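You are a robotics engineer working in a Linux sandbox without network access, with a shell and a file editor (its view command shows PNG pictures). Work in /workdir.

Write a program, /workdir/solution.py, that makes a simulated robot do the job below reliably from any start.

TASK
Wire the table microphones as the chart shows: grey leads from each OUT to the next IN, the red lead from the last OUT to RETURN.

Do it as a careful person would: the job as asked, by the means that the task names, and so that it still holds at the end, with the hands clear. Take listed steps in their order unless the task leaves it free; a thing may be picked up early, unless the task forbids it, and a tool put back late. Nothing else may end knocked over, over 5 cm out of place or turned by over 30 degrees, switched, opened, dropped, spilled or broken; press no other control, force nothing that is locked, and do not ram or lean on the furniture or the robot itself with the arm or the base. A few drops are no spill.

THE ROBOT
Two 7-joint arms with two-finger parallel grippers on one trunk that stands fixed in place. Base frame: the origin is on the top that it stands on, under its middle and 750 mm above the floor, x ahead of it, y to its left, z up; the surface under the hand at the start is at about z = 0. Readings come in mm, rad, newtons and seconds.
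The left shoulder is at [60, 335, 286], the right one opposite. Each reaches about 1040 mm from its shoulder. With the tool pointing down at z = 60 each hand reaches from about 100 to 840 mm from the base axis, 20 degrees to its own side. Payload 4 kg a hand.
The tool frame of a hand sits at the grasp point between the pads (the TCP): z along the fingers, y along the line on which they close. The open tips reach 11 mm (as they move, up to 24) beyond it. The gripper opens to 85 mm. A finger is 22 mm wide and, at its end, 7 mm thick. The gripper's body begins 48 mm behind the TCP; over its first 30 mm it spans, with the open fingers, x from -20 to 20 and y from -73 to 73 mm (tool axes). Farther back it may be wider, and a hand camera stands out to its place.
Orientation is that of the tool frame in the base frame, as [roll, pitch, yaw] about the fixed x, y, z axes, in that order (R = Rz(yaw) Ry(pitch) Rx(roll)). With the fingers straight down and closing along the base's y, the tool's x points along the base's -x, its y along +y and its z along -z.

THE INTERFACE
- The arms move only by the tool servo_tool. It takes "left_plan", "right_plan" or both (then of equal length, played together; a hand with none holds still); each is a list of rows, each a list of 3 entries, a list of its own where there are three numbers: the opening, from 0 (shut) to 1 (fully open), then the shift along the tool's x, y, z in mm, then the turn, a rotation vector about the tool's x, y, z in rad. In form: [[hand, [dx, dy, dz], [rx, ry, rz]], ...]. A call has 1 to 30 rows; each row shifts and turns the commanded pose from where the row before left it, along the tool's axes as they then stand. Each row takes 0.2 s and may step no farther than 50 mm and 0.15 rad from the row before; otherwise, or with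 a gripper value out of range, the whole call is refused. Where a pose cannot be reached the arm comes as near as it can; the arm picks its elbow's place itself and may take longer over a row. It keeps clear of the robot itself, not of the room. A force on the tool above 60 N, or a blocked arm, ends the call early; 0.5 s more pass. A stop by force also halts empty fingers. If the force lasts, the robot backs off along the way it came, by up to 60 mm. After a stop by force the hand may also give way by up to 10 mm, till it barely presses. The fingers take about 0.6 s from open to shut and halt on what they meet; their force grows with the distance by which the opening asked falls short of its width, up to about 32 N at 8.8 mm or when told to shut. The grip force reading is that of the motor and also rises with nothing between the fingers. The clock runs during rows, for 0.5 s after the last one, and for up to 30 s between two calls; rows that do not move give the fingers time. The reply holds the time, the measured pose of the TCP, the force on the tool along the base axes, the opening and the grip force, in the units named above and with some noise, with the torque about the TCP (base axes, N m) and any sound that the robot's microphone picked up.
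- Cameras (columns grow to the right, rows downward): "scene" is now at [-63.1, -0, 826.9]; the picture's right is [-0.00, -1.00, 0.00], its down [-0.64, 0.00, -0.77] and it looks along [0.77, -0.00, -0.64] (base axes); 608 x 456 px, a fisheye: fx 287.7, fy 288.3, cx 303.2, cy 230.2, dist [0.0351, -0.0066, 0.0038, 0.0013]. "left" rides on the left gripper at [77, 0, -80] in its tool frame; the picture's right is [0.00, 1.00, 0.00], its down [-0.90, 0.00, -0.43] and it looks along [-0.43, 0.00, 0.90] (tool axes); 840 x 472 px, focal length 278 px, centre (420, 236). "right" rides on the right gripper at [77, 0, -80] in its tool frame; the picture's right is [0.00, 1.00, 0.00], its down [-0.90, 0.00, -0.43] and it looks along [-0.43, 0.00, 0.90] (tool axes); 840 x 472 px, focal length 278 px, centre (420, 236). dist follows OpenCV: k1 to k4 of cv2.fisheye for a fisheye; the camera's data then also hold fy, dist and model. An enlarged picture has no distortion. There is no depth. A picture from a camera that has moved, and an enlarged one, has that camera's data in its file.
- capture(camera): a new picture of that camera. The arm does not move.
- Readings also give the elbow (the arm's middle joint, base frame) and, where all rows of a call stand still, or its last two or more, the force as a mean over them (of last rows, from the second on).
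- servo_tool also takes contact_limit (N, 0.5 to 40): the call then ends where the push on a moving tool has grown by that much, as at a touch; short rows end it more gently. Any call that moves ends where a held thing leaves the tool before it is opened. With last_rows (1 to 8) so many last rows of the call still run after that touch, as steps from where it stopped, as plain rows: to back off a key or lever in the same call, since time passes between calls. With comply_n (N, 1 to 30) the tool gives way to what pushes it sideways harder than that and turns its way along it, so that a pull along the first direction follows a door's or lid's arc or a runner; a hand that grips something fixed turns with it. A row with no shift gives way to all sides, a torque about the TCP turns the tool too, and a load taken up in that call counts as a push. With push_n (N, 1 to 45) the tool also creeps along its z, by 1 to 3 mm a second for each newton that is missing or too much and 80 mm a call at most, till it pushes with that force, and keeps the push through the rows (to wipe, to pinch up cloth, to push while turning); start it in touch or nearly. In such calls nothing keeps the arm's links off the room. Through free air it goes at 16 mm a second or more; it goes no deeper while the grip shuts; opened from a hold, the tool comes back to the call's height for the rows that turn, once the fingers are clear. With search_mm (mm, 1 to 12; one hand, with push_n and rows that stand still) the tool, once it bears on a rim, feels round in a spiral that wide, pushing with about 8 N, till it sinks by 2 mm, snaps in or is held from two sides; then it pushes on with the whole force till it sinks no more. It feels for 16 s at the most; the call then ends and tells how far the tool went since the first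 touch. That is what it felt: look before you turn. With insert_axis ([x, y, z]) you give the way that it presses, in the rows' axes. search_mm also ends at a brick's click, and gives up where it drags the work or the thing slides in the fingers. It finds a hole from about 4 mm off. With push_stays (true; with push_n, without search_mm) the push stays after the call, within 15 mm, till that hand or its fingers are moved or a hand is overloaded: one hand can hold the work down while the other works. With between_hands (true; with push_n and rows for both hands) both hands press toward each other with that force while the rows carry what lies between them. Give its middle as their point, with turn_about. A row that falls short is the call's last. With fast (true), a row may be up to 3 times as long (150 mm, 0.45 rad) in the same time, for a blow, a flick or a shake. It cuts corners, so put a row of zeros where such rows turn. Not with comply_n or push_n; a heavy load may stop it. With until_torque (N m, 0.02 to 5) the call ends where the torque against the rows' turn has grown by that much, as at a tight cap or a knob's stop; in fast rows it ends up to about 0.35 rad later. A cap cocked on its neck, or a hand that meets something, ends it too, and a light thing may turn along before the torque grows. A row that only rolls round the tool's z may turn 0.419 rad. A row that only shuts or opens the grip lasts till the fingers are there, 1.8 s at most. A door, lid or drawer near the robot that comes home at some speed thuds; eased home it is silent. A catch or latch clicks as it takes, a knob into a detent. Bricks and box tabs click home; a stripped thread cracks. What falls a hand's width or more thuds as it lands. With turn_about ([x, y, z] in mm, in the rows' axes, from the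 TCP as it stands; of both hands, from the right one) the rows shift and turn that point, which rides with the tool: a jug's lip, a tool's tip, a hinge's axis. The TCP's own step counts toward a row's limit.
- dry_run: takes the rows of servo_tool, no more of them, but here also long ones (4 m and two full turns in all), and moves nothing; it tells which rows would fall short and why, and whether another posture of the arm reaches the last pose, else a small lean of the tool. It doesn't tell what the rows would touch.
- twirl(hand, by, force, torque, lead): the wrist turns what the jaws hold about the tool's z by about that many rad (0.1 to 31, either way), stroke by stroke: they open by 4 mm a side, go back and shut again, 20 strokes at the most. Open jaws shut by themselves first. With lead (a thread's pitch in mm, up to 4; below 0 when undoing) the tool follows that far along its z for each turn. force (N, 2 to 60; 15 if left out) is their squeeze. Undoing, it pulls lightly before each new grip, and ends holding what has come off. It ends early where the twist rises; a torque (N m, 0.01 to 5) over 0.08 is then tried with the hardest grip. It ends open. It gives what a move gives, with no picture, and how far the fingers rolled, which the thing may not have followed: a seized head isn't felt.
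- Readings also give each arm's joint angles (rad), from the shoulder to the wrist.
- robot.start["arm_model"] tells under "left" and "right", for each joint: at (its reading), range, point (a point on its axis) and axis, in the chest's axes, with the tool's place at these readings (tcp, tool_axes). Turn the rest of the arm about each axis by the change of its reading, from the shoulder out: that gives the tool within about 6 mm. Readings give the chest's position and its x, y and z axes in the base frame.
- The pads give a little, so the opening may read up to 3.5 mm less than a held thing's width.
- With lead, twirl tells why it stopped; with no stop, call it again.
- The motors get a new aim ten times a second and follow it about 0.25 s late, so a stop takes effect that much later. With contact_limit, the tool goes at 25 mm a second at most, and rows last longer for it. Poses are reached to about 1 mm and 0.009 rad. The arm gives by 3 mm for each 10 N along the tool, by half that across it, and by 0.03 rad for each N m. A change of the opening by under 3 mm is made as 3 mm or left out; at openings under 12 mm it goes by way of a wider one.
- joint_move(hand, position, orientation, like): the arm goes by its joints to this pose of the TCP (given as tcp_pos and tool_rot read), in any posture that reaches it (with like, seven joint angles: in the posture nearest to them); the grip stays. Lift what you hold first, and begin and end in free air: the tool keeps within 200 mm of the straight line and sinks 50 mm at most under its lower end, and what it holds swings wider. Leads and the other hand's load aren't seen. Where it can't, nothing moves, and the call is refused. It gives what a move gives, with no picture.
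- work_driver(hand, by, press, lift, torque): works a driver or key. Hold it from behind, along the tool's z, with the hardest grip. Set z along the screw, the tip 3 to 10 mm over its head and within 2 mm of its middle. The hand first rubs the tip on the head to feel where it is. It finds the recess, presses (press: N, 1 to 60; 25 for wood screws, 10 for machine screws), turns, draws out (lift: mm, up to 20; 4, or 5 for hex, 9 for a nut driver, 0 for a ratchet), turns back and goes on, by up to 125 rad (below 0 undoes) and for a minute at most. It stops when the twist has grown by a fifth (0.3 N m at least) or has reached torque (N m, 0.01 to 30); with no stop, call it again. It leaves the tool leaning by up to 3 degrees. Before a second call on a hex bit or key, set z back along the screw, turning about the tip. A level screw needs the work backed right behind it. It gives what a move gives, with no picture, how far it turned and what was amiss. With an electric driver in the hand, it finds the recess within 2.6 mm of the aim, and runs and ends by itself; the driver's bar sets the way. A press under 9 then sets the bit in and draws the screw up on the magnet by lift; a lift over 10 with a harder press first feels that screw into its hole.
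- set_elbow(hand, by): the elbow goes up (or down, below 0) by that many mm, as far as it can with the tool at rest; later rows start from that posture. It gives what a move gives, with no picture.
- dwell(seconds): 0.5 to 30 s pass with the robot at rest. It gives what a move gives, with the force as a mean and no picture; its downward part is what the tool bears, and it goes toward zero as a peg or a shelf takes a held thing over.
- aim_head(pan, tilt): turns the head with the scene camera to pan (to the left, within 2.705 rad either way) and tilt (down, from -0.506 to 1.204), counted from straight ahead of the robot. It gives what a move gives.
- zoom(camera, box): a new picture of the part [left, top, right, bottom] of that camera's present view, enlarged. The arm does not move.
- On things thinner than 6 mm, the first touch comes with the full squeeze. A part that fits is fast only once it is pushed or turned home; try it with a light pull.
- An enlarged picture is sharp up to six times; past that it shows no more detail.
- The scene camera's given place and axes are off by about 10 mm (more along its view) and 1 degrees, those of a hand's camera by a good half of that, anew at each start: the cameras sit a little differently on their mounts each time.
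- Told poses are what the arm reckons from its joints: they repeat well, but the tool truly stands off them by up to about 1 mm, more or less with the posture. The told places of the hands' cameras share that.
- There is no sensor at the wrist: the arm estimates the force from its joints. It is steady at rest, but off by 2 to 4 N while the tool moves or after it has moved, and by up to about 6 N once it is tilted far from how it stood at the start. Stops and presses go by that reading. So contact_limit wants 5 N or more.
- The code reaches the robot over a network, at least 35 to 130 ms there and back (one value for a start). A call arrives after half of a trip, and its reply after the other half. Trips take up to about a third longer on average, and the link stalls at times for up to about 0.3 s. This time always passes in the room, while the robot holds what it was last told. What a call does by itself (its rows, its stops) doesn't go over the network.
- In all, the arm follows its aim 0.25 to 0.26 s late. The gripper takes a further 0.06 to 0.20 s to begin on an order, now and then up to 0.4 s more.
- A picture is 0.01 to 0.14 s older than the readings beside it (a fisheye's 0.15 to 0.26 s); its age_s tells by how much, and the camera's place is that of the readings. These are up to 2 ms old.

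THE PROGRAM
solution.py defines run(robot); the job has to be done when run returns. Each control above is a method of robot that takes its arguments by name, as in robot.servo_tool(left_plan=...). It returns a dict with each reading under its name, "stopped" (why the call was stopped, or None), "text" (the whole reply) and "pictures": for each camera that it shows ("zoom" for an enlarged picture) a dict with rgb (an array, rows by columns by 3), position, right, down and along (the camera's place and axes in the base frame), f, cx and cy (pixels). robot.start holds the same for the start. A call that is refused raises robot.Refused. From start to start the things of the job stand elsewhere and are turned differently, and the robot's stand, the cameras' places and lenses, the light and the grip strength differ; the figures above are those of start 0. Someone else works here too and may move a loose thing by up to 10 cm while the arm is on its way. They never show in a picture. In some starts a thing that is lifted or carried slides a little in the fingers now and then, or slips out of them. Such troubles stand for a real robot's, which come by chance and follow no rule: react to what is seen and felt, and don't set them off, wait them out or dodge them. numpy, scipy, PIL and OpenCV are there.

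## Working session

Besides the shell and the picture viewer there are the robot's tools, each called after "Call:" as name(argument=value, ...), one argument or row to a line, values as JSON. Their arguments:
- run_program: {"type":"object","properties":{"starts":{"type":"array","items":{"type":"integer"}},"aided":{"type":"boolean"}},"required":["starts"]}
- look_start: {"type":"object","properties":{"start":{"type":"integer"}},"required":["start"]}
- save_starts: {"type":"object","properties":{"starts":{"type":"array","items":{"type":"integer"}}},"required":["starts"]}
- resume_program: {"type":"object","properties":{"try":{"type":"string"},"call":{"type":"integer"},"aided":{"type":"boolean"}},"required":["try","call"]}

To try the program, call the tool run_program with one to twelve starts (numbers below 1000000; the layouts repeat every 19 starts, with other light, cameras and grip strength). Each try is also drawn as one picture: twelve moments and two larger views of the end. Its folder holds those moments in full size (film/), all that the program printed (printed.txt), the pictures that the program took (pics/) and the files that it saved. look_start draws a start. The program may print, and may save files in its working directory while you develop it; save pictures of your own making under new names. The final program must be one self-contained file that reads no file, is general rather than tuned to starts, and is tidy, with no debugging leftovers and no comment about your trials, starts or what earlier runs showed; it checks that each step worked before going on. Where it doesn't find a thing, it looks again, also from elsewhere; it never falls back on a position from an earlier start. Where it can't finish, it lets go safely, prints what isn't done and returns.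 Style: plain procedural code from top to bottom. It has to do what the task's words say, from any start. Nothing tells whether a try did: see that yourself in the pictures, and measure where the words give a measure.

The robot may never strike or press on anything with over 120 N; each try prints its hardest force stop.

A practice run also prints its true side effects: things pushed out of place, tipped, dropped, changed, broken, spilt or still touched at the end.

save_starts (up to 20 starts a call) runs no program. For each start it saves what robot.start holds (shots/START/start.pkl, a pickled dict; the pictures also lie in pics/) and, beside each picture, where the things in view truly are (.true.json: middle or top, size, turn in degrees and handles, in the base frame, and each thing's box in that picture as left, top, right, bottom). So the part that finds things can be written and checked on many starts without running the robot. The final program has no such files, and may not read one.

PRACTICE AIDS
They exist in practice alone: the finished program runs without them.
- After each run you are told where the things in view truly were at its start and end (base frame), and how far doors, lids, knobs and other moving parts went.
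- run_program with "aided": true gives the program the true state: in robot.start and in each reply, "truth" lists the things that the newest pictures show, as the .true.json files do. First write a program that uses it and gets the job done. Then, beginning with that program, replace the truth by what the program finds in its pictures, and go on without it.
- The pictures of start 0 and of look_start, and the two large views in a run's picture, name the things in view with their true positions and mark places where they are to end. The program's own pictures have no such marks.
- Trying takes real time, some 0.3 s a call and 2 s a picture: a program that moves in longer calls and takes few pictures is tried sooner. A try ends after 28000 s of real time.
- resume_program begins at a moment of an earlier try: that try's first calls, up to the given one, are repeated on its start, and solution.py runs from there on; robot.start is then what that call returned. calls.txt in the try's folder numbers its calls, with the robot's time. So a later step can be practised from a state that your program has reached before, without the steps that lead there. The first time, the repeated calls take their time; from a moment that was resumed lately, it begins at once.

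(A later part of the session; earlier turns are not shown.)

```bash
cd /workdir && cat src/40_job.py
```

```text
# ---------------------------------------------------------------- looking round

def seat_of(rig, socket, gap=0.0):
    """The pose of a plug that is home in this socket, or that many mm short of it."""
    return beyond(rig['boxes'][socket[0]], -BODY[0] - gap, socket_side(socket))


def row_of(rig):
    """The pose of the whole row of boxes: the middle of their fronts, heading into them."""
    places = np.array([rig['boxes'][name][:2] for name in BOXES])
    return np.r_[places.mean(0), bearing(places[2:].sum(0) - places[:2].sum(0)) + np.pi / 2]


def along_row(rig, place):
    """How far a place lies to the left of the row's middle."""
    return to_own(row_of(rig), [place[0], place[1], 0.0])[1]


def hands_for(rig, place):
    """The hands whose shoulders are on the leads' side of the row, the nearer one first."""
    nearest = sorted(HANDS, key=lambda hand: np.linalg.norm(shoulder_of(rig, hand)[:2] - place[:2]))
    return [hand for hand in nearest if to_own(row_of(rig), shoulder_of(rig, hand))[0] < 0] or nearest


def locate_row(rig):
    """Lift both hands out of the head's sight and find the boxes roughly."""
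    for hand in HANDS:
        now, aloft = stance_of(rig, hand), parking(rig, hand)
        move(rig, hand, [shifted(now, UP * max(aloft[2] - now[2], 0.0)), aloft])
    size = np.array(rig['robot'].start['pictures']['scene']['rgb'].shape[1::-1] * 2)
    for pan, tilt in ((0.0, 1.0), (-0.4, 0.9), (0.4, 0.9), (0.0, 0.7), (0.0, 1.2)):
        order(rig, 'aim_head', pan=pan, tilt=tilt)
        picture = rig['robot'].zoom(camera='scene', box=(size * [0.17, 0.13, 0.83, 0.79]).tolist())['pictures']['zoom']
        axes = np.array([picture['right'], picture['down'], picture['along']])
        boxes = find_row({'at': np.array(picture['position']), 'axes': axes, **lens_of(picture), 'rgb': picture['rgb']})
        if boxes:
            return boxes
    raise Miss('the microphones were not found')


def calibrate(rig, hand):
    """Learn how a hand's camera sits on its mount, over the table before the row."""
    if hand in rig['mount']:
        return
    park(rig, other(hand))
    row = row_of(rig)
    for before, aside in ((200, 0), (230, 70), (200, -70)):
        travel(rig, hand, route(rig, hand, [np.r_[to_world(row, [-before, aside, 90]), row[2], 0, 0]]), 1.0, rest=3)
        picture = rig['robot'].zoom(camera=hand, box=[220, 230, 620, 455])['pictures']['zoom']
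        mount = fit_camera_mount(picture, float(reading(rig, hand, 'grip_width')))
        if mount:
            rig['mount'][hand] = mount
            return
    raise Miss(f'the {hand} camera did not make out its fingers')


def review_box(rig, view, name, in_doubt):
    """Bring a box's pose up to date, and see whether the plugs that snapped into it are still there."""
    pose, plugged = rig['boxes'][name], [each for each in rig['snapped'] if each[0] == name]
    found = find_box(view, name, pose)
    if found is None:
        return
    for socket in plugged:
        seated = is_seated(view, colour_of(socket), beyond(found, -BODY[0], socket_side(socket)))
        if seated is not None:
            rig['seated'] = rig['seated'] | {socket} if seated else rig['seated'] - {socket}
    filled, moved = len(rig['seated'].intersection(plugged)), np.linalg.norm(found[:2] - pose[:2]) > 12
    if filled < 2 and (in_doubt or moved or not filled):
        fitted = fit_box(view, name, found)
        rig['boxes'][name] = pose if fitted is None else fitted
    elif moved:
        rig['boxes'][name] = found


def survey(rig, socket, viewpoint):
    """Look from above at the table before a socket; gives a map of it and the view."""
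    row = row_of(rig)
    ends = [socket] if colour_of(socket) == 'red' else [socket, partner_of(socket)]
    aside = np.clip(np.mean([along_row(rig, seat_of(rig, end)) for end in ends]), -190, 190)
    back, shift = VIEWPOINTS[viewpoint % len(VIEWPOINTS)]
    middle = np.array([-115.0 - back, np.clip(aside + shift, -230, 230), 0.0])
    camera = to_world(row, middle + [min(back, 60) - 135, 0, 400])
    stance = stance_with(CAMERA_AT, camera, row[2], 0.15 - min(back, 60) / 400)
    *spare, hand = hands_for(rig, stance)
    for each in (*spare, hand):
        calibrate(rig, each)
    park(rig, other(hand))
    homeward = direction(row[2] + np.pi / 2) * (along_row(rig, parking(rig, hand)) - middle[1])
    for share in (0.0, 0.1, 0.25, 0.45):
        way = route(rig, hand, [shifted(stance, share * homeward)])
        if way:
            break
        park(rig, hand)
    travel(rig, hand, way, 1.0, rest=2)
    view = look(rig, hand, to_world(row, middle), 760)
    if spare:
        park(rig, hand)
    for name in BOXES:
        if abs(along_row(rig, rig['boxes'][name]) - middle[1]) < 280 and not back:
            review_box(rig, view, name, viewpoint > 0)
    return map_table(view, rig['boxes'], beyond(row, middle[0] - 200, middle[1] - 350), 420, 700), view


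def loose_plugs(rig, colour, table, view):
    taken = [on_level(view, project(view, to_world(seat_of(rig, each), [-5, 0, SOCKET_HEIGHT])), LYING_HEIGHT)
             for each in rig['seated']]
    return [plug for plug in find_plugs(table, colour, ALL_ROUND)
            if all(np.linalg.norm(plug[:2] - place[:2]) > 16 for place in taken)]


def spare_link(table, plug, others):
    """How unlikely it is that a grey plug is joined to any of the others."""
    steps = follow_cable(table, 'grey', boot_of(plug), GREY_CABLE + 30)
    return min([link_cost(steps, each) for each in others] + [50.0])


def choose_plug(rig, socket, plugs, table, view):
    """The loose plug that belongs in this socket, the run of its cable, and whether the choice is beyond doubt.

    The plug is None where the run is seen but not the plug at its end. Gives None where neither is seen.
    """
    colour, partner = colour_of(socket), partner_of(socket)
    plugs, lead = list(plugs), np.inf
    if colour == 'red':
        plugs.sort(key=lambda plug: np.linalg.norm(plug[:2] - seat_of(rig, socket)[:2]))
    elif partner not in rig['seated']:
        plugs.sort(key=lambda plug: np.sign(socket_side(socket)) * along_row(rig, plug))
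    else:
        boot = boot_of(seat_of(rig, partner))
        boot[:2] = on_level(view, project(view, np.r_[boot[:2], SOCKET_HEIGHT]), LYING_HEIGHT)[:2]
        steps = follow_cable(table, colour, boot, GREY_CABLE + 30)
        plugs.sort(key=lambda plug: link_cost(steps, plug))
        costs = [link_cost(steps, plug) for plug in plugs] + [np.inf, np.inf]
        count = int(GREY_CABLE / CABLE_STEP) - 8
        if costs[0] > steps[count - 1][1][0] + 25 or costs[0] > 60:
            if steps[count - 1][1][0] > 35:
                return None
            return None, cable_run(steps, count)[::-1] + [0, 0, np.pi], False
        lead = costs[1] - costs[0]
        if lead < 15:
            lead += spare_link(table, plugs[0], plugs[2:]) - spare_link(table, plugs[1], plugs[2:])
            plugs[0] = plugs[0 if lead > 0 else 1]
    if not plugs:
        return None
    return plugs[0], cable_of(table, colour, plugs[0], 260 if colour == 'red' else 140), abs(lead) > 8


def search(rig, socket, first):
    """Look from one viewpoint after another for a socket's lead; gives the map, the loose plugs and the choice."""
    for viewpoint in range(first, first + len(VIEWPOINTS)):
        table, view = survey(rig, socket, viewpoint)
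        if socket != next_socket(rig):
            raise Miss('a plug has come out of its socket')
        loose = {colour: loose_plugs(rig, colour, table, view) for colour in ('grey', 'red')}
        choice = choose_plug(rig, socket, loose[colour_of(socket)], table, view)
        if choice:
            return table, loose, choice
    raise Miss('the lead was not found')


# ---------------------------------------------------------------- planning

def grasp_stance(plug, lean, height):
    """The stance whose finger tips hold a plug at this pose, their lowest corner at this height."""
    tips = to_world(plug, [4 * lean - 7, 0, height + 11 * abs(np.sin(lean))])
    return stance_with([0, 0, SHUT_TIP - 0.3], tips, plug[2], lean)


def socket_stance(rig, socket, gap, lean, height):
    return grasp_stance(seat_of(rig, socket, gap), lean, height + SOCKET_HEIGHT - BODY[2])


def viewing_stance(rig, socket, lean):
    """Where the camera sees both sockets of the box between the open fingers."""
    return grasp_stance(beyond(rig['boxes'][socket[0]], -50), lean, 55.0)


def carrying(rig, socket, plug, lean, height):
    """The way of a held plug from the table to a little before its socket."""
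    down, front = grasp_stance(plug, lean, height), socket_stance(rig, socket, FRONT_GAP, lean, height)
    return [down, shifted(down, UP * 48), shifted(front, UP * 24), front]


def insertion_works(rig, socket, plug, height):
    """Each hand and lean with room for the whole work on a plug, and the stances of that work."""
    balls = box_balls(rig)
    hands = hands_for(rig, beyond(rig['boxes'][socket[0]], 0, 8 * socket_side(socket)))
    for hand, lean in itertools.product(hands, (0.25, 0.1, 0.4, 0.0, 0.55, 0.7)):
        carry = carrying(rig, socket, plug, lean, height)
        work = chained(viewing_stance(rig, socket, lean),
                       [shifted(carry[0], UP * HOVER), *carry, socket_stance(rig, socket, -4.0, lean, height)])
        if in_span(rig, hand, work) and clearance(balls, between(work[1:-1], 10.0, 0.1)) > 5:
            yield hand, lean, work


def holding_stances(rig, hand, socket, work):
    """Stances in which a hand's shut fingers bear on the socket's box, clear of the other's work; the best first."""
    box = rig['boxes'][socket[0]]
    balls = np.concatenate([box_balls(rig, solid=False), hand_balls(work[0]), hand_balls(work[-1])])
    tilts = ((0.0, 0.0), (0.2, 0.0), (0.35, 0.0), (0.0, 0.25), (0.0, -0.25))
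    ranked = []
    for turn in np.arange(0, 2 * np.pi, np.pi / 4):
        scored = []
        for depth, side, (lean, roll) in itertools.product(range(20, 96, 15), range(-54, 55, 18), tilts):
            tips = to_world(box, [depth, side, BOX_TOP + 11 * np.sin(lean) + 7 * abs(np.sin(roll))])
            stance = stance_with([0, 0, SHUT_TIP], tips, box[2] + turn, lean, roll)
            foot = to_own(box, tips + BOX_TOP * tool_axes(stance)[:, 2])
            if 15 < foot[0] < 100 and abs(foot[1]) < 56 and in_span(rig, hand, [stance]):
                strain = max(abs(winding_at(rig, hand, stance) - np.pi) - 2.2, 0.55 - wrist_bend(rig, hand, stance), 0)
                room = clearance(balls, [stance, shifted(stance, UP * 25)]) if strain < 0.3 else 0.0
                if room > 6:
                    scored.append((abs(side - socket_side(socket)) / 8 + 10 * (lean + abs(roll)) + 30 * strain
                                   - min(room, 12), stance))
        ranked += sorted(scored, key=lambda each: each[0])[:1]
    return [stance for _, stance in sorted(ranked, key=lambda each: each[0])
            if clearance(hand_balls(stance), between(work, 15.0, 0.1)) > 5]


def plan_insertion(rig, socket, plug, height):
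    """How one hand gets this plug home while the other holds the box, or None."""
    for hand, lean, work in insertion_works(rig, socket, plug, height):
        way = route(rig, hand, work)
        for hold in holding_stances(rig, other(hand), socket, work) if way else ():
            manner = socket, hand, lean, round(hold[3] - rig['boxes'][socket[0]][2], 1)
            hold_way = manner not in rig['barred'] and route(rig, other(hand), [shifted(hold, UP * 25), hold], way)
            if hold_way and reachable(rig, (hand, way), (other(hand), [*hold_way, shifted(hold_way[-1], -UP * 25)]),
                                      (hand, chained(way[-1], work[1:]))):
                return {'hand': hand, 'lean': lean, 'height': height, 'way': way, 'hover': work[1],
                        'hold': hold, 'hold way': hold_way, 'manner': manner}
    return None


def plan_shift(rig, start, goal, height, lift, turns):
    """How a hand takes a plug or a cable at one pose and lays it down at another, or None."""
    balls = box_balls(rig)
    for lean, turn, hand in itertools.product((0.1, -0.15, 0.4, -0.4, 0.65), turns, hands_for(rig, start)):
        first, last = [grasp_stance(pose + [0, 0, turn], lean, height) for pose in (start, goal)]
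        work = chained(shifted(first, UP * HOVER), [first, shifted(first, UP * lift), shifted(last, UP * lift),
                                                    last, shifted(last, UP * HOVER)])
        if in_span(rig, hand, work) and clearance(balls, between(work, 10.0, 0.1)) > 5:
            way = route(rig, hand, work)
            if way:
                return {'hand': hand, 'lean': lean, 'height': height, 'way': way, 'work': work}
    return None


def has_slack(rig, socket, place, behind):
    """Whether the point of this socket's cable that is so far behind its plug can be brought to a place."""
    partner = partner_of(socket)
    return (colour_of(socket) == 'red' or partner not in rig['seated']
            or np.linalg.norm((place - boot_of(seat_of(rig, partner)))[:2]) < GREY_CABLE - behind - 40)


def plan_fetching(rig, socket, table, plug, height):
    """How a hand lays the plug at a place from which, give or take a little, it can be taken and pushed in, or None."""
    seat, inner = seat_of(rig, socket), -np.sign(socket_side(socket))
    places = [beyond(seat, -gap, inner * aside) for gap in (55, 40, 85, 120) for aside in (22, 0, -25)]
    places += [beyond(seat, -gap, inner * aside) for aside in (80, 140) for gap in (110, 160)]
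    for place in sorted(places, key=lambda place: beside(table, 'taken', place, 0, 22) > 0.05):
        plan = has_slack(rig, socket, boot_of(place), 0) and plan_shift(rig, plug, place, height, 48.0, (0.0,))
        if plan and plan_insertion(rig, socket, beyond(place, -15), 1.8):
            return plan
    return None


def lies_before(rig, socket, plug):
    """Whether a loose plug would end up under the plug in this socket."""
    ahead, aside, _ = to_own(seat_of(rig, socket), plug * [1, 1, 0])
    return -60 < ahead < 13 and abs(aside) < 22


def plan_clearing(rig, table, plug, places, sockets):
    """How a hand lays a plug on the first of these places that is bare and not before the sockets, or None."""
    for place in places:
        if beside(table, 'taken', place, 0, 22) < 0.05 and not any(lies_before(rig, each, place) for each in sockets):
            plan = plan_shift(rig, plug, place, 1.8, 48.0, (0.0,))
            if plan:
                return plan
    return None


def plan_pull(rig, socket, table, run, lengths):
    """How a hand takes the cable as near its plug as it can and draws it back along itself, or None."""
    for index, length in itertools.product(range(7, len(run) - 4, 6), lengths):
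        spot = np.r_[run[index, :2], bearing(run[index - 3] - run[index + 3])]
        goal = beyond(spot, -length)
        if beside(table, 'taken', spot, 5, 15) > 0.05 or beside(table, 'bulky', spot, 15, 24) > 0.03:
            continue
        plan = has_slack(rig, socket, goal, index * CABLE_STEP) and plan_shift(rig, spot, goal, 0.3, 5.0, (0.0, np.pi))
        if plan:
            return plan
    return None


# ---------------------------------------------------------------- handling

def hold_down(rig, hand, stance):
    move(rig, hand, [shifted(stance, UP * 6), shifted(stance, -UP * 8)], step=3.5, contact_limit=6)
    if abs(stance_of(rig, hand)[2] - stance[2]) > 4:
        raise Miss('the holding hand did not meet the top of the box')
    order(rig, 'servo_tool', **{hand + '_plan': [[0.0, [0, 0, 0], [0, 0, 0]]] * 5}, push_n=HOLD_FORCE, push_stays=True)


def measure_box(rig, hand, name):
    view = look(rig, hand, to_world(rig['boxes'][name], [0, 0, SOCKET_HEIGHT]), 170)
    pose = fit_box(view, name, rig['boxes'][name])
    if pose is None:
        raise Miss(f'the sockets of {name} are not where they were')
    rig['boxes'][name] = pose


def shut_on(rig, hand, stance):
    """Go down to a stance at the table and shut the fingers; gives the width of what they hold."""
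    move(rig, hand, [shifted(stance, UP * 18)], step=25.0)
    move(rig, hand, [stance], step=5.0, rest=1, contact_limit=8)
    short = stance_of(rig, hand)[2] - stance[2]
    if short > 3.0:
        raise Miss('the fingers met something on the way down')
    settle(rig, hand, shifted(stance, UP * short))
    set_fingers(rig, hand, 0.0)
    return reading(rig, hand, 'grip_width')


def pick_plug(rig, colour, plug, plan):
    """Look at the plug under the hand and shut the fingers on it; gives its pose and the height of the tips."""
    hand, lean, height = plan['hand'], plan['lean'], plan['height']
    view = look(rig, hand, to_world(plug, [-15, 0, LYING_HEIGHT]), 260)
    table = map_table(view, rig['boxes'], beyond(plug, -90, -60), 150, 120)
    near = [each for each in find_plugs(table, colour, np.arange(-0.4, 0.41, 0.04))
            if np.linalg.norm(each[:2] - plug[:2]) < 15 and abs(wrap(each[2] - plug[2])) < 0.5]
    if not near:
        raise Miss('the plug is not where it was')
    plug = beyond(near[0], -3)
    down = grasp_stance(plug, lean, height)
    rig['snagged'] = True
    if is_covered(table, colour, near[0]):
        raise Miss('another lead lies over the plug')
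    if not 14.0 < shut_on(rig, hand, down) < 16.5:
        raise Miss('the fingers did not shut on the flanks of the plug')
    rig['snagged'] = False
    return plug, height + stance_of(rig, hand)[2] - down[2]


def check_grip(rig, hand):
    if reading(rig, hand, 'grip_width') < 14:
        raise Miss('the plug slipped out of the fingers')


def carry(rig, hand, stances):
    arrived = move(rig, hand, stances, step=15.0, rest=2)
    check_grip(rig, hand)
    if not arrived:
        raise Miss('the plug was held up on its way')


def push_home(rig, hand, socket, lean, height):
    """Push the held plug into the socket till it snaps in.

    A plug that sits askew in the fingers wedges half way, and lifts the hand if it is nose down.
    The hand then tips about the socket's mouth, and keeps on that way while the plug gets farther.
    Only a plug that is well in is pushed firmly, and none once the box has begun to slide.
    """
    short, tip = TIP_END - BODY[0] + 5, 0.0
    near, home = [socket_stance(rig, socket, gap, lean, height) for gap in (short, 0.0)]
    inward, mouth = direction(home[3]), to_world(seat_of(rig, socket), [BODY[0], 0, SOCKET_HEIGHT])
    body_front = (mouth - home[:3]) @ tool_axes(home)
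    balls = np.r_[box_balls(rig), hand_balls(stance_of(rig, other(hand)))]
    move(rig, hand, [near], step=4.0, rest=1)
    settle(rig, hand, near)
    for count in range(6):
        start, before, firmly = stance_of(rig, hand), short, count > 3 or short <= 1.5
        if firmly and not -4 < short < 6:
            break
        move(rig, hand, [shifted(start, (short + 26) * inward)], step=1.6, contact_limit=30 if firmly else 20)
        if 'snap' in str(rig['reply'].get('heard')):
            return
        check_grip(rig, hand)
        if short <= 1.5:
            break
        here = stance_of(rig, hand)
        short = (mouth - here[:3] - tool_axes(here) @ body_front) @ inward
        tip = np.copysign(0.09, tip * (before - short - 0.5) if tip else here[2] - start[2])
        tipped = stance_with((mouth - here[:3]) @ tool_axes(here), mouth, here[3], here[4] + tip, here[5])
        if short > 1.5 and tipped[4] < 0.9 and clearance(balls, [tipped]) > 1:
            move(rig, hand, [tipped], rest=1)
    raise Miss('the plug did not snap in')


def plug_in(rig, socket, plug, plan):
    """Hold the box down, take the plug and push it home. A manner in which the arms get stuck stays barred."""
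    hand, lean = plan['hand'], plan['lean']
    rig['barred'].add(plan['manner'])
    travel(rig, hand, plan['way'], 1.0, rest=3)
    measure_box(rig, hand, socket[0])
    travel(rig, other(hand), plan['hold way'], 0.0)
    hold_down(rig, other(hand), plan['hold'])
    measure_box(rig, hand, socket[0])
    travel(rig, hand, chained(stance_of(rig, hand), [plan['hover']]), 0.3, rest=3)
    rig['barred'].remove(plan['manner'])
    plug, height = pick_plug(rig, colour_of(socket), plug, plan)
    rig['lay down'] = hand, [socket_stance(rig, socket, FRONT_GAP + 5, lean, height), grasp_stance(plug, lean, height)]
    carry(rig, hand, carrying(rig, socket, plug, lean, height)[1:])
    push_home(rig, hand, socket, lean, height)
    rig['lay down'] = None
    rig['snapped'].add(socket)
    rig['seated'].add(socket)


def shift_plug(rig, colour, plug, plan):
    hand = plan['hand']
    travel(rig, hand, plan['way'], 0.3, rest=3)
    pick_plug(rig, colour, plug, plan)
    carry(rig, hand, [shifted(stance_of(rig, hand), UP * 48), plan['work'][3], shifted(plan['work'][4], UP * 12)])
    move(rig, hand, [plan['work'][4]], step=5.0, contact_limit=6)


def pull_cable(rig, plan):
    hand, work = plan['hand'], plan['work']
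    travel(rig, hand, plan['way'], 0.25)
    if not 1.0 < shut_on(rig, hand, work[1]) < 11.0:
        raise Miss('the fingers did not get the cable')
    move(rig, hand, work[2:4], step=10.0, contact_limit=5)


def make_room(rig, socket):
    """Ease a box round a little where one of its sockets lies too close to the robot's post for a hand."""
    name, box = socket[0], rig['boxes'][socket[0]]
    hand, inner = hands_for(rig, box)[0], -np.sign(socket_side(socket))
    stroke = (28.0, 14.0, 0.0)[rig['eased'][name]]
    work = [stance_with([-11, 0, SHUT_TIP], to_world(box, [depth, inner * side, height]), box[2], 0.2)
            for depth, side, height in ((-10, 50, 90), (-10, 50, 46), (0, 50, 46), (stroke, 50 + stroke / 3, 46),
                                        (stroke - 12, 50 + stroke / 3, 46), (stroke - 12, 50 + stroke / 3, 90))]
    way = route(rig, hand, work) if stroke else None
    travel(rig, hand, way, 0.0)
    rig['eased'][name] += 1
    if not move(rig, hand, work[1:2], step=8.0, contact_limit=8) or not move(rig, hand, work[2:4], step=3.0,
                                                                             contact_limit=25):
        raise Miss(f'{name} did not give way')
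    move(rig, hand, work[4:], step=15.0)
    rig['boxes'][name] = beyond(box, 0.67 * stroke, 0.35 * inner * stroke) - [0, 0, inner * stroke / 165]
    travel(rig, hand, chained(stance_of(rig, hand), [viewing_stance(rig, socket, 0.2)]), 1.0, rest=3)
    measure_box(rig, hand, name)


def clear_away(rig):
    """Lay down a plug that is still held, and lift both hands off the work."""
    if rig['lay down']:
        hand, (out, down) = rig['lay down']
        rig['lay down'] = None
        if reading(rig, hand, 'grip_width') > 10:
            move(rig, hand, [out], step=6.0)
            move(rig, hand, [shifted(out, UP * 24), shifted(down, UP * 48), shifted(down, UP * 12)], step=15.0)
            move(rig, hand, [down], step=5.0, contact_limit=6)
    for hand in HANDS:
        now = stance_of(rig, hand)
        if now[2] < 70:
            set_fingers(rig, hand, 0.32)
            move(rig, hand, [shifted(now, UP * 55 - 10 * direction(now[3]))], step=15.0)
    for hand in HANDS:
        now = stance_of(rig, hand)
        if clearance(box_balls(rig), [now]) < 6:
            move(rig, hand, [shifted(now, UP * 32)], step=12.0)


# ---------------------------------------------------------------- the job

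def next_socket(rig):
    return next((socket for socket in rig['order'] if socket not in rig['seated']), None)


def sort_out(rig, go, viewpoint):
    """Lift a grey lead off another that it crosses, or else settle the order: the grey leads, then the red one.

    The grey ones are begun from the end where a lead lies on top. If none does, they are begun from the end that
    they must go to, so that no loose plug ends up under a seated one.
    """
    table, _ = survey(rig, SOCKETS[2], viewpoint)
    plugs = find_plugs(table, 'grey', ALL_ROUND)
    if not plugs:
        raise Miss('no grey plug is in sight')
    offset = (np.mean([along_row(rig, plug) for plug in plugs])
              - np.mean([along_row(rig, seat_of(rig, socket)) for socket in SOCKETS[:6]]))
    backward, pair = offset > 20, crossed_pair(table, plugs)
    if pair:
        upper, lower = pair
        aside = -45 * np.sign(to_own(lower, upper * [1, 1, 0])[1])
        places = [beyond(lower, -back, aside) for back in (10, 35, 55)]
        plan = go < 4 and plan_clearing(rig, table, upper, places, SOCKETS)
        if plan:
            return shift_plug(rig, 'grey', upper, plan)
        backward = along_row(rig, upper) < along_row(rig, lower)
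    rig['order'] = (SOCKETS[5::-1] if backward else SOCKETS[:6]) + SOCKETS[6:]


def serve(rig, socket, go, viewpoint):
    """One go at a socket: plug in the lead that belongs there, or take a step toward that."""
    colour = colour_of(socket)
    table, loose, (plug, run, certain) = search(rig, socket, viewpoint)
    snagged, rig['snagged'] = rig['snagged'], False
    if plug is None or snagged or is_covered(table, colour, plug) or beside(table, 'bulky', plug, 15, 22) > 0.1:
        plan = plan_pull(rig, socket, table, run, (55, 35))
        if plan:
            return pull_cable(rig, plan)
    if plug is None:
        raise Miss('the plug is hidden and its cable out of reach')

    for its_colour, stray in [(each, stray) for each in loose for stray in loose[each] if stray is not plug]:
        spots = to_world(np.r_[stray[:2], seat_of(rig, socket)[2]], corners(SET_BACK[its_colour], (-50, 50), [0]))
        plan = (go < 4 and lies_before(rig, socket, stray)
                and plan_clearing(rig, table, stray, spots + [0, 0, stray[2]], rig['seated'] | {socket}))
        if plan:
            return shift_plug(rig, its_colour, stray, plan)

    height = 4.6 if beside(table, 'taken', plug, 12, 21) > 0.04 else 1.8
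    rig['doubts'] = 0 if certain else rig['doubts'] + 1
    plan = rig['doubts'] not in (1, 2) and plan_insertion(rig, socket, plug, height)
    if plan:
        return plug_in(rig, socket, plug, plan)
    rig['barred'].clear()
    front = seat_of(rig, socket, FRONT_GAP)
    if np.linalg.norm(front[:2]) < 140 and not plan_insertion(rig, socket, front, height):
        return make_room(rig, socket)
    plan = plan_fetching(rig, socket, table, plug, height)
    if plan:
        return shift_plug(rig, colour, plug, plan)
    plan = plan_pull(rig, socket, table, run, (100, 55, 35))
    if plan:
        return pull_cable(rig, plan)
    raise Miss('the lead lies where no hand can take it')


def wire(rig):
    """Serve the sockets one by one, till a last look along the row finds every plug in."""
    goes, misses = dict.fromkeys((*SOCKETS, None), 0), 0
    while goes[next_socket(rig)] < 22:
        socket = next_socket(rig)
        goes[socket] += 1
        try:
            clear_away(rig)
            for hand in HANDS:
                unflip(rig, hand)
            if not rig['order']:
                sort_out(rig, goes[socket], misses)
            elif socket:
                serve(rig, socket, goes[socket], misses)
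            else:
                survey(rig, SOCKETS[0], 0)
                survey(rig, SOCKETS[5], 0)
                if next_socket(rig) is None:
                    return
            misses = 0
        except (Miss, rig['robot'].Refused) as miss:
            print(*(socket or ['Looking round']), '-', miss)
            misses += 1


def run(robot):
    rig = {'robot': robot, 'reply': robot.start, 'opening': dict.fromkeys(HANDS, 1.0), 'mount': {}, 'boxes': {},
           'order': (), 'snapped': set(), 'seated': set(), 'lay down': None, 'snagged': False, 'doubts': 0,
           'way back': dict.fromkeys(HANDS, ()), 'barred': set(), 'eased': dict.fromkeys(BOXES, 0)}
    try:
        rig['boxes'] = locate_row(rig)
        wire(rig)
        clear_away(rig)
        for hand in HANDS:
            park(rig, hand)
    except (Miss, robot.Refused) as miss:
        print('Stopped -', miss)
    left = [' '.join(socket) for socket in SOCKETS if socket not in rig['seated']]
    print('Not plugged in: ' + ', '.join(left) if left else 'All eight plugs are in.')
```

```bash
cd /workdir && cat src/10_head.py src/20_row.py
```

```text
"""Wire CONTROL, MIC 1, MIC 2 and MIC 3 into one ring.

For each socket one hand picks up the plug and pushes it in till it snaps,
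while the other hand holds the box down. Lengths are in mm, angles in rad.
"""
import itertools

import cv2
import numpy as np
from scipy.spatial.transform import Rotation

UP = np.array([0.0, 0.0, 1.0])
ALL_ROUND = np.arange(-np.pi, np.pi, np.pi / 18)
HANDS = ('left', 'right')
SIDE = {'left': 1.0, 'right': -1.0}
UPPER_ARM, FOREARM, WRIST = 421.0, 314.0, 310.0
SIDESTEPS = (-200, -110, -45, 0, 45, 110, 200)
HOVER = 60.0
FRONT_GAP = 30.0
HOLD_FORCE = 36
SET_BACK = {'grey': (-20, -55), 'red': (-110, -140, -55)}
VIEWPOINTS = ((0, 0), (0, 90), (120, 0), (0, -90), (0, 260), (0, -260))

# A box's own axes start on the table under the middle of its front: inward, left, up.
BOXES = ('CONTROL', 'MIC 1', 'MIC 2', 'MIC 3')
BOX_WIDTH = {'CONTROL': 160.0, 'MIC 1': 130.0, 'MIC 2': 130.0, 'MIC 3': 130.0}
BOX_DEPTH = {'CONTROL': 130.0, 'MIC 1': 116.0, 'MIC 2': 116.0, 'MIC 3': 116.0}
SOCKET_SIDE = {'CONTROL': 40.0, 'MIC 1': 33.0, 'MIC 2': 33.0, 'MIC 3': 33.0}
BOX_TOP = 66.0
LABEL_DEPTH = 44.0
SOCKET_HEIGHT = 30.0
SOCKET_FRAME = (11.6, 9.6)
SOCKET_HOLE = (6.5, 4.5)
GOOSENECK = np.array([[77, -24, 66, 9], [77, -24, 145, 6], [86, -24, 168, 6],
                      [130, -24, 218, 10], [150, -24, 235, 18]], float)
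KNOB = np.array([[90, -40, 68, 17]], float)

# The sockets as the chart joins them; each lead joins two that follow each other.
SOCKETS = (('CONTROL', 'OUT'), ('MIC 1', 'IN'), ('MIC 1', 'OUT'), ('MIC 2', 'IN'),
           ('MIC 2', 'OUT'), ('MIC 3', 'IN'), ('MIC 3', 'OUT'), ('CONTROL', 'RETURN'))

# A plug's own axes start in the middle of its body: toward the tip, left, up.
BODY = np.array([13.0, 7.5, 6.5])
TIP_END = 25.0
BOOT_END = -24.0
LYING_HEIGHT = 5.5
OWN_COLOUR = {'grey': 0.5, 'red': 0.3}
GREY_CABLE = 270.0
CABLE_STEP = 3.0

# The hand camera's nominal place and axes, and the finger tips, in the tool frame.
CAMERA_AT = np.array([77.0, 0.0, -80.0])
CAMERA_AXES = np.array([[0.0, 1.0, 0.0], [-0.9026, 0.0, -0.4305], [-0.4305, 0.0, 0.9026]])
OPEN_TIP = 10.5
SHUT_TIP = 23.3

# The hand as rounded blocks in the tool frame: middle, half sizes, rounding.
HAND_SHAPE = np.array([[0, 0, 2, 11, 20, 21, 0], [0, 0, -32, 16, 42, 18, 0], [0, 0, -72, 10, 58, 17, 10],
                       [0, 0, -230, 0, 0, 105, 44], [-44, 0, -101, 13, 15, 19, 0], [60, 0, -99, 37, 14, 16, 0],
                       [57, 0, -152, 13, 35, 6, 10]], float)


class Miss(Exception):
    """A step did not work; the hands clear away and the program looks again."""


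# ---------------------------------------------------------------- the chart

def colour_of(socket):
    return 'red' if SOCKETS.index(socket) >= 6 else 'grey'


def partner_of(socket):
    return SOCKETS[SOCKETS.index(socket) ^ 1]


def socket_side(socket):
    return SOCKET_SIDE[socket[0]] * (-1 if socket[1] == 'OUT' else 1)


# ---------------------------------------------------------------- geometry

def direction(angle):
    return np.array([np.cos(angle), np.sin(angle), 0.0])


def bearing(vector):
    return np.arctan2(vector[1], vector[0])


def wrap(angle):
    return (angle + np.pi) % (2 * np.pi) - np.pi


def turned(rotation_vector):
    return Rotation.from_rotvec(rotation_vector).as_matrix()


def to_world(pose, points):
    """Points given in the own axes of a thing that stands at pose (x, y, heading)."""
    return np.asarray(points, float) @ turned(UP * pose[2]).T + [pose[0], pose[1], 0.0]


def beyond(pose, ahead, left=0.0):
    return np.r_[to_world(pose, [ahead, left, 0.0])[:2], pose[2]]


def to_own(pose, points):
    return (np.asarray(points, float) - [pose[0], pose[1], 0.0]) @ turned(UP * pose[2])


def corners(xs, ys, zs):
    return np.array(list(itertools.product(xs, ys, zs)), float)


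def tool_axes(stance):
    """A stance is a hand's (x, y, z, heading, lean, roll).

    The fingers point down, with the camera behind them; lean tips them toward the heading, roll to its left.
    """
    return Rotation.from_euler('ZXY', [stance[3], stance[5], -stance[4]]).as_matrix() * [-1.0, 1.0, -1.0]


def stance_with(tool_point, place, heading, lean=0.0, roll=0.0):
    """The stance that brings a point of the tool frame to a place."""
    stance = np.r_[place, heading, lean, roll]
    stance[:3] -= tool_axes(stance) @ tool_point
    return stance


def shifted(stance, shift):
    return stance + np.r_[shift, 0.0, 0.0, 0.0]


def lens_of(picture):
    return {'f': picture['f'], 'centre': np.array([picture['cx'], picture['cy']]) - 0.5}


def project(view, points):
    seen = (np.asarray(points, float) - view['at']) @ view['axes'].T
    return view['f'] * seen[..., :2] / np.maximum(seen[..., 2:], 1.0) + view['centre']


def on_level(view, pixels, height):
    """Where the rays through these pixels meet a level plane."""
    flat = (np.asarray(pixels, float) - view['centre']) / view['f']
    rays = np.concatenate([flat, np.ones_like(flat[..., :1])], -1) @ view['axes']
    return view['at'] + rays * (height - view['at'][2]) / np.minimum(rays[..., 2:], -1e-3)


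def sample(image, pixels, outside=0.0):
    pixels = np.asarray(pixels, np.float32)
    flat = pixels.reshape(-1, 2)
    padded = np.concatenate([flat, np.zeros((-len(flat) % 512, 2), np.float32)])
    values = cv2.remap(image, padded.reshape(-1, 512, 2), None, cv2.INTER_LINEAR,
                       borderMode=cv2.BORDER_CONSTANT, borderValue=(outside,) * 3)
    return values.reshape((-1,) + image.shape[2:])[:len(flat)].reshape(pixels.shape[:-1] + image.shape[2:])


def blur(image, sigma):
    return cv2.GaussianBlur(image.astype(np.float32), (0, 0), sigma)


def ramp(value, low, high):
    return np.clip((value - low) / (high - low), 0.0, 1.0)


# ---------------------------------------------------------------- fitting outlines to pictures

def edge(start, end, brighter, count):
    """Points on a straight edge, each with the edge's run and the way to its brighter side."""
    points = np.linspace(start, end, count)
    run = (points[-1] - points[0]) / np.linalg.norm(points[-1] - points[0])
    return np.stack([points, points + 0.1 * run, points + 0.1 * np.asarray(brighter, float)], 1)


def edge_normals(pixels):
    run, side = pixels[..., 1, :] - pixels[..., 0, :], pixels[..., 2, :] - pixels[..., 0, :]
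    normals = np.stack([-run[..., 1], run[..., 0]], -1)
    normals /= np.linalg.norm(normals, axis=-1, keepdims=True) + 1e-12
    return normals * np.sign((normals * side).sum(-1, keepdims=True))


def edge_contrast(image, pixels, gap):
    """How much brighter the picture is on the brighter side of each edge point."""
    step = edge_normals(pixels) * gap
    return np.nan_to_num(sample(image, pixels[..., 0, :] + step, np.nan)
                         - sample(image, pixels[..., 0, :] - step, np.nan))


def fit_edges(image, edges, locate, guess, spread, reaches, least):
    """Adjust the values that locate(values, points) takes till the edges lie on the picture's.

    Returns the values and, for each edge point, whether the picture bears it out.
    """
    guess, spread = np.asarray(guess, float), np.asarray(spread, float)
    values = guess.copy()
    for reach in reaches:
        pixels = locate(values, edges)
        at, normals = pixels[:, 0], edge_normals(pixels)
        steps = np.arange(-reach - 1.5, reach + 1.6, 0.5)
        profile = sample(image, at[:, None] + steps[:, None] * normals[:, None], np.nan)
        rise = np.nan_to_num(profile[:, 6:] - profile[:, :-6])
        steps = steps[3:-3]
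        peak = np.argmax(rise * (1 - 0.5 * (steps / reach) ** 2), 1)
        strength = rise[np.arange(len(rise)), peak]
        near = np.clip(rise - 0.6 * strength[:, None], 0, None) * (np.abs(steps - steps[peak, None]) <= 3)
        offset = (near * steps).sum(1) / (near.sum(1) + 1e-9)
        slopes = np.stack([((locate(values + 1e-3 * row, edges[:, 0]) - at) * normals).sum(1) * 1e3
                           for row in np.diag(spread)], 1)
        change = np.zeros(len(values))
        for scale in np.geomspace(reach, max(0.7, reach / 8), 6):
            weight = (strength > least) / (1 + ((offset - slopes @ change) / scale) ** 2) ** 2 / 4
            change = np.linalg.solve(slopes.T * weight @ slopes + np.eye(len(values)),
                                     slopes.T * weight @ offset - (values - guess) / spread)
        values = values + change * spread
    return values, (strength > least) & (np.abs(offset - slopes @ change) < 1.8)


def finger_edges(width):
    edges = []
    for side in (1, -1):
        inner, outer = side * width / 2, side * (width / 2 + 6.0)
        edges += [edge([-11, inner, OPEN_TIP - 35], [-11, inner, OPEN_TIP - 6], [0, -side, 0], 24),
                  edge([-6, inner, OPEN_TIP], [6, inner, OPEN_TIP], [0, -side, 0], 12),
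                  edge([9.0, inner + side * 1.5, OPEN_TIP - 0.8], [9.0, outer - side, OPEN_TIP - 0.8], [1, 0, 1], 12),
                  edge([11, outer, OPEN_TIP - 10], [11, outer, OPEN_TIP - 5], [0, side, 0], 6)]
    return np.concatenate(edges)


def fit_camera_mount(picture, width):
    """The camera's true place and axes in the tool frame, from where it sees the open fingers."""
    pivot = np.array([0.0, 0.0, OPEN_TIP])

    def mount(values):
        turn = turned(values[3:])
        return pivot + turn @ (CAMERA_AT + values[:3] - pivot), CAMERA_AXES @ turn.T

    def locate(values, points):
        at, axes = mount(values)
        return project({'at': at, 'axes': axes, **lens_of(picture)}, points)

    grey = blur(picture['rgb'].mean(2), 1.0)
    light = np.clip(grey / np.percentile(grey, 70), 0.0, 0.8)
    edges = finger_edges(width)
    shifts = corners(*[np.arange(-20, 21, 1.5)] * 3)
    pixels = np.stack([locate(np.zeros(6), edges[::3] - shift) for shift in shifts])
    best = shifts[np.argmax(np.minimum(edge_contrast(light, pixels, 6.0), 0.35).sum(1))]
    values, good = fit_edges(light, edges, locate, np.r_[best, 0, 0, 0], [8, 8, 8, 0.006, 0.006, 0.006],
                             (10, 6, 3, 3), 0.08)
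    return mount(values) if min(part.mean() for part in np.split(good, 2)) > 0.55 else None


# ---------------------------------------------------------------- finding the boxes

def grid(pose, xs, ys, height):
    """Points of a level plane, with rows along the pose's heading and columns to its left."""
    return to_world(pose, corners(xs, ys, [height])).reshape(len(xs), len(ys), 3)


def log_colours(view):
    return np.log(blur(view['rgb'], 0.8) + 8.0)


def against_table(colours, table):
    """Brightness, blueness and greenness of log colours, each counted from the table's."""
    red, green, blue = np.moveaxis(colours - table, -1, 0)
    return (red + green + blue) / 3, blue - red, green - (red + blue) / 2


def label_likeness(name, light, blue, green):
    if name == 'MIC 1':
        return ramp(-blue, -0.05, 0.2) * ramp(green, 0.03, 0.1)
    if name == 'MIC 2':
        return ramp(green, 0.05, 0.18) * ramp(blue, 0.05, 0.2)
    if name == 'MIC 3':
        return ramp(blue, 0.42, 0.65) * ramp(green, -0.25, -0.17)
    return ramp(light, -0.25, 0.05) * ramp(blue, 0.1, 0.2) * ramp(-blue, -0.55, -0.4)


def peaks(score, radius, least):
    """Indices of the local maxima of a map, the highest first."""
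    tops = np.argwhere((score >= cv2.dilate(score, np.ones((2 * radius + 1,) * 2))) & (score > least))
    return [tuple(top) for top in tops[np.argsort(-score[tuple(tops.T)])]]


def find_row(view):
    """Rough poses of the boxes from the nearest row of three coloured labels; the chart's lie farther off."""
    points = grid((0, 0, 0), np.arange(-100, 950, 3), np.arange(-750, 750, 3), BOX_TOP)
    colours = sample(log_colours(view), project(view, points), np.nan)
    near = np.hypot(points[..., 0] - 400, points[..., 1]) < 300
    measures = np.nan_to_num(against_table(colours, np.nanmedian(colours[near], 0)))
    labels = [[points[top][:2] for top in peaks(blur(label_likeness(name, *measures), 11), 25, 0.12)[:6]]
              for name in BOXES[1:]]
    rows = []
    for first, second, third in itertools.product(*labels):
        gaps = np.linalg.norm([second - first, third - second], axis=1)
        if 110 < gaps.min() and gaps.max() < 290 and gaps.sum() > 280 and (second - first) @ (third - second) > 0:
            rows.append([first + 0.54 * (first - third), first, second, third])
    if not rows:
        return None
    row = min(rows, key=lambda places: np.linalg.norm(places[1:], axis=1).sum())
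    heading = bearing(row[3] - row[1]) + np.pi / 2
    return {name: np.r_[place - direction(heading)[:2] * LABEL_DEPTH / 2, heading] for name, place in zip(BOXES, row)}


def match(layers, pattern, angles, cell):
    """For each cell of the maps, the pattern's best score over the angles, and that angle.

    The pattern lists patches: layer, weight, from and to along the heading, from and to on both sides.
    """
    reach = np.ceil(max(np.hypot(max(-patch[2], patch[3]), patch[5]) for patch in pattern) / cell)
    offsets = np.arange(-reach, reach + 1) * cell
    best, best_angle = np.full((2, *layers[0].shape), -np.inf, np.float32)
    for angle in angles:
        along, aside, _ = np.moveaxis(grid((0, 0, -angle), offsets, offsets, 0), -1, 0)
        kernels = np.zeros((len(layers), *along.shape), np.float32)
        for layer, weight, back, front, inner, outer in pattern:
            inside = np.min([along - back, front - along, np.abs(aside) - inner, outer - np.abs(aside)], 0)
            patch = ramp(inside, -cell / 2, cell / 2)
            kernels[layer] += weight * patch / patch.sum()
        score = sum(cv2.filter2D(np.float32(layer), -1, kernel) for layer, kernel in zip(layers, kernels))
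        best_angle[score > best] = angle
        best = np.maximum(best, score)
    return best, best_angle


def table_colour(view, pose):
    """The log colour of the table, from the part before the pose that the view shows."""
    pixels = project(view, grid(pose, np.arange(-250, -10, 4), np.arange(-200, 200, 4), 0))
    return np.nanmedian(sample(log_colours(view), pixels, np.nan).reshape(-1, 3), 0)


def find_box(view, name, guess):
    """A box's pose from its label, with the dark front before it and the dark top behind, or None."""
    points = grid(guess, np.arange(-200, 240, 2), np.arange(-250, 250, 2), BOX_TOP)
    colours = sample(log_colours(view), project(view, points), np.nan)
    measures = against_table(colours, table_colour(view, guess))
    label, dark = np.nan_to_num([label_likeness(name, *measures), ramp(-measures[0], 0.2, 0.7)])
    side = BOX_WIDTH[name] / 2
    pattern = [(0, 0.4, 0, 8, -1, side), (0, 0.4, LABEL_DEPTH - 8, LABEL_DEPTH, -1, side),
               (0, 0.3, 0, LABEL_DEPTH, side - 10, side), (0, -0.3, 0, LABEL_DEPTH, side + 1, side + 10),
               (0, -0.3, -10, -2, -1, side), (0, -0.3, LABEL_DEPTH + 1, LABEL_DEPTH + 9, -1, side),
               (1, 0.2, -12, -3, -1, side), (1, 0.1, LABEL_DEPTH + 2, LABEL_DEPTH + 12, -1, side)]
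    score, angle = match([label, dark], pattern, np.arange(-0.6, 0.61, 0.04), 2.0)
    score -= np.linalg.norm(points[..., :2] - guess[:2], axis=-1) / 1000
    top = np.unravel_index(np.argmax(score), score.shape)
    return np.r_[points[top][:2], guess[2] + angle[top]] if score[top] > 0.6 else None


def socket_edges(side):
    """The outlines of a socket's light frame and of its dark hole, in the box's axes."""
    middle, edges = np.array([0.0, side, SOCKET_HEIGHT]), []
    for (wide, high), outward in ((SOCKET_FRAME, -1), (SOCKET_HOLE, 1)):
        for sign in (1, -1):
            edges += [edge(middle + [0, 1.5 - wide, sign * high], middle + [0, wide - 1.5, sign * high],
                           [0, 0, sign * outward], 10),
                      edge(middle + [0, sign * wide, 1.5 - high], middle + [0, sign * wide, high - 1.5],
                           [0, sign * outward, 0], 10)]
    return np.concatenate(edges)


def fit_box(view, name, guess):
    """A box's exact pose from its two sockets, or None. Their height is left a little play, for the arm's errors."""
    def locate(values, points):
        return project(view, to_world(values, points) + UP * sum(values[3:]))

    light = np.log(blur(view['rgb'].mean(2), 0.8) + 20.0)
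    edges = np.concatenate([socket_edges(SOCKET_SIDE[name]), socket_edges(-SOCKET_SIDE[name])])
    scale = view['f'] / np.linalg.norm(view['at'] - to_world(guess, [0, 0, SOCKET_HEIGHT]))
    poses = guess + corners(np.arange(-9, 9.1, 1.5), np.arange(-9, 9.1, 1.5), np.arange(-0.08, 0.09, 0.04))
    contrast = edge_contrast(light, np.stack([locate(pose, edges[::2]) for pose in poses]), 1.5 * scale)
    best = poses[np.argmax(np.clip(contrast, -0.3, 0.6).sum(1))]
    values, good = fit_edges(light, edges, locate, np.r_[best, 0.0], [5, 5, 0.08, 1.0],
                             (max(2.0, 1.5 * scale), 2.0), 0.12)
    shares = [part.mean() for part in np.split(good, 2)]
    return values[:3] if max(shares) > 0.6 and min(shares) > 0.08 else None
```

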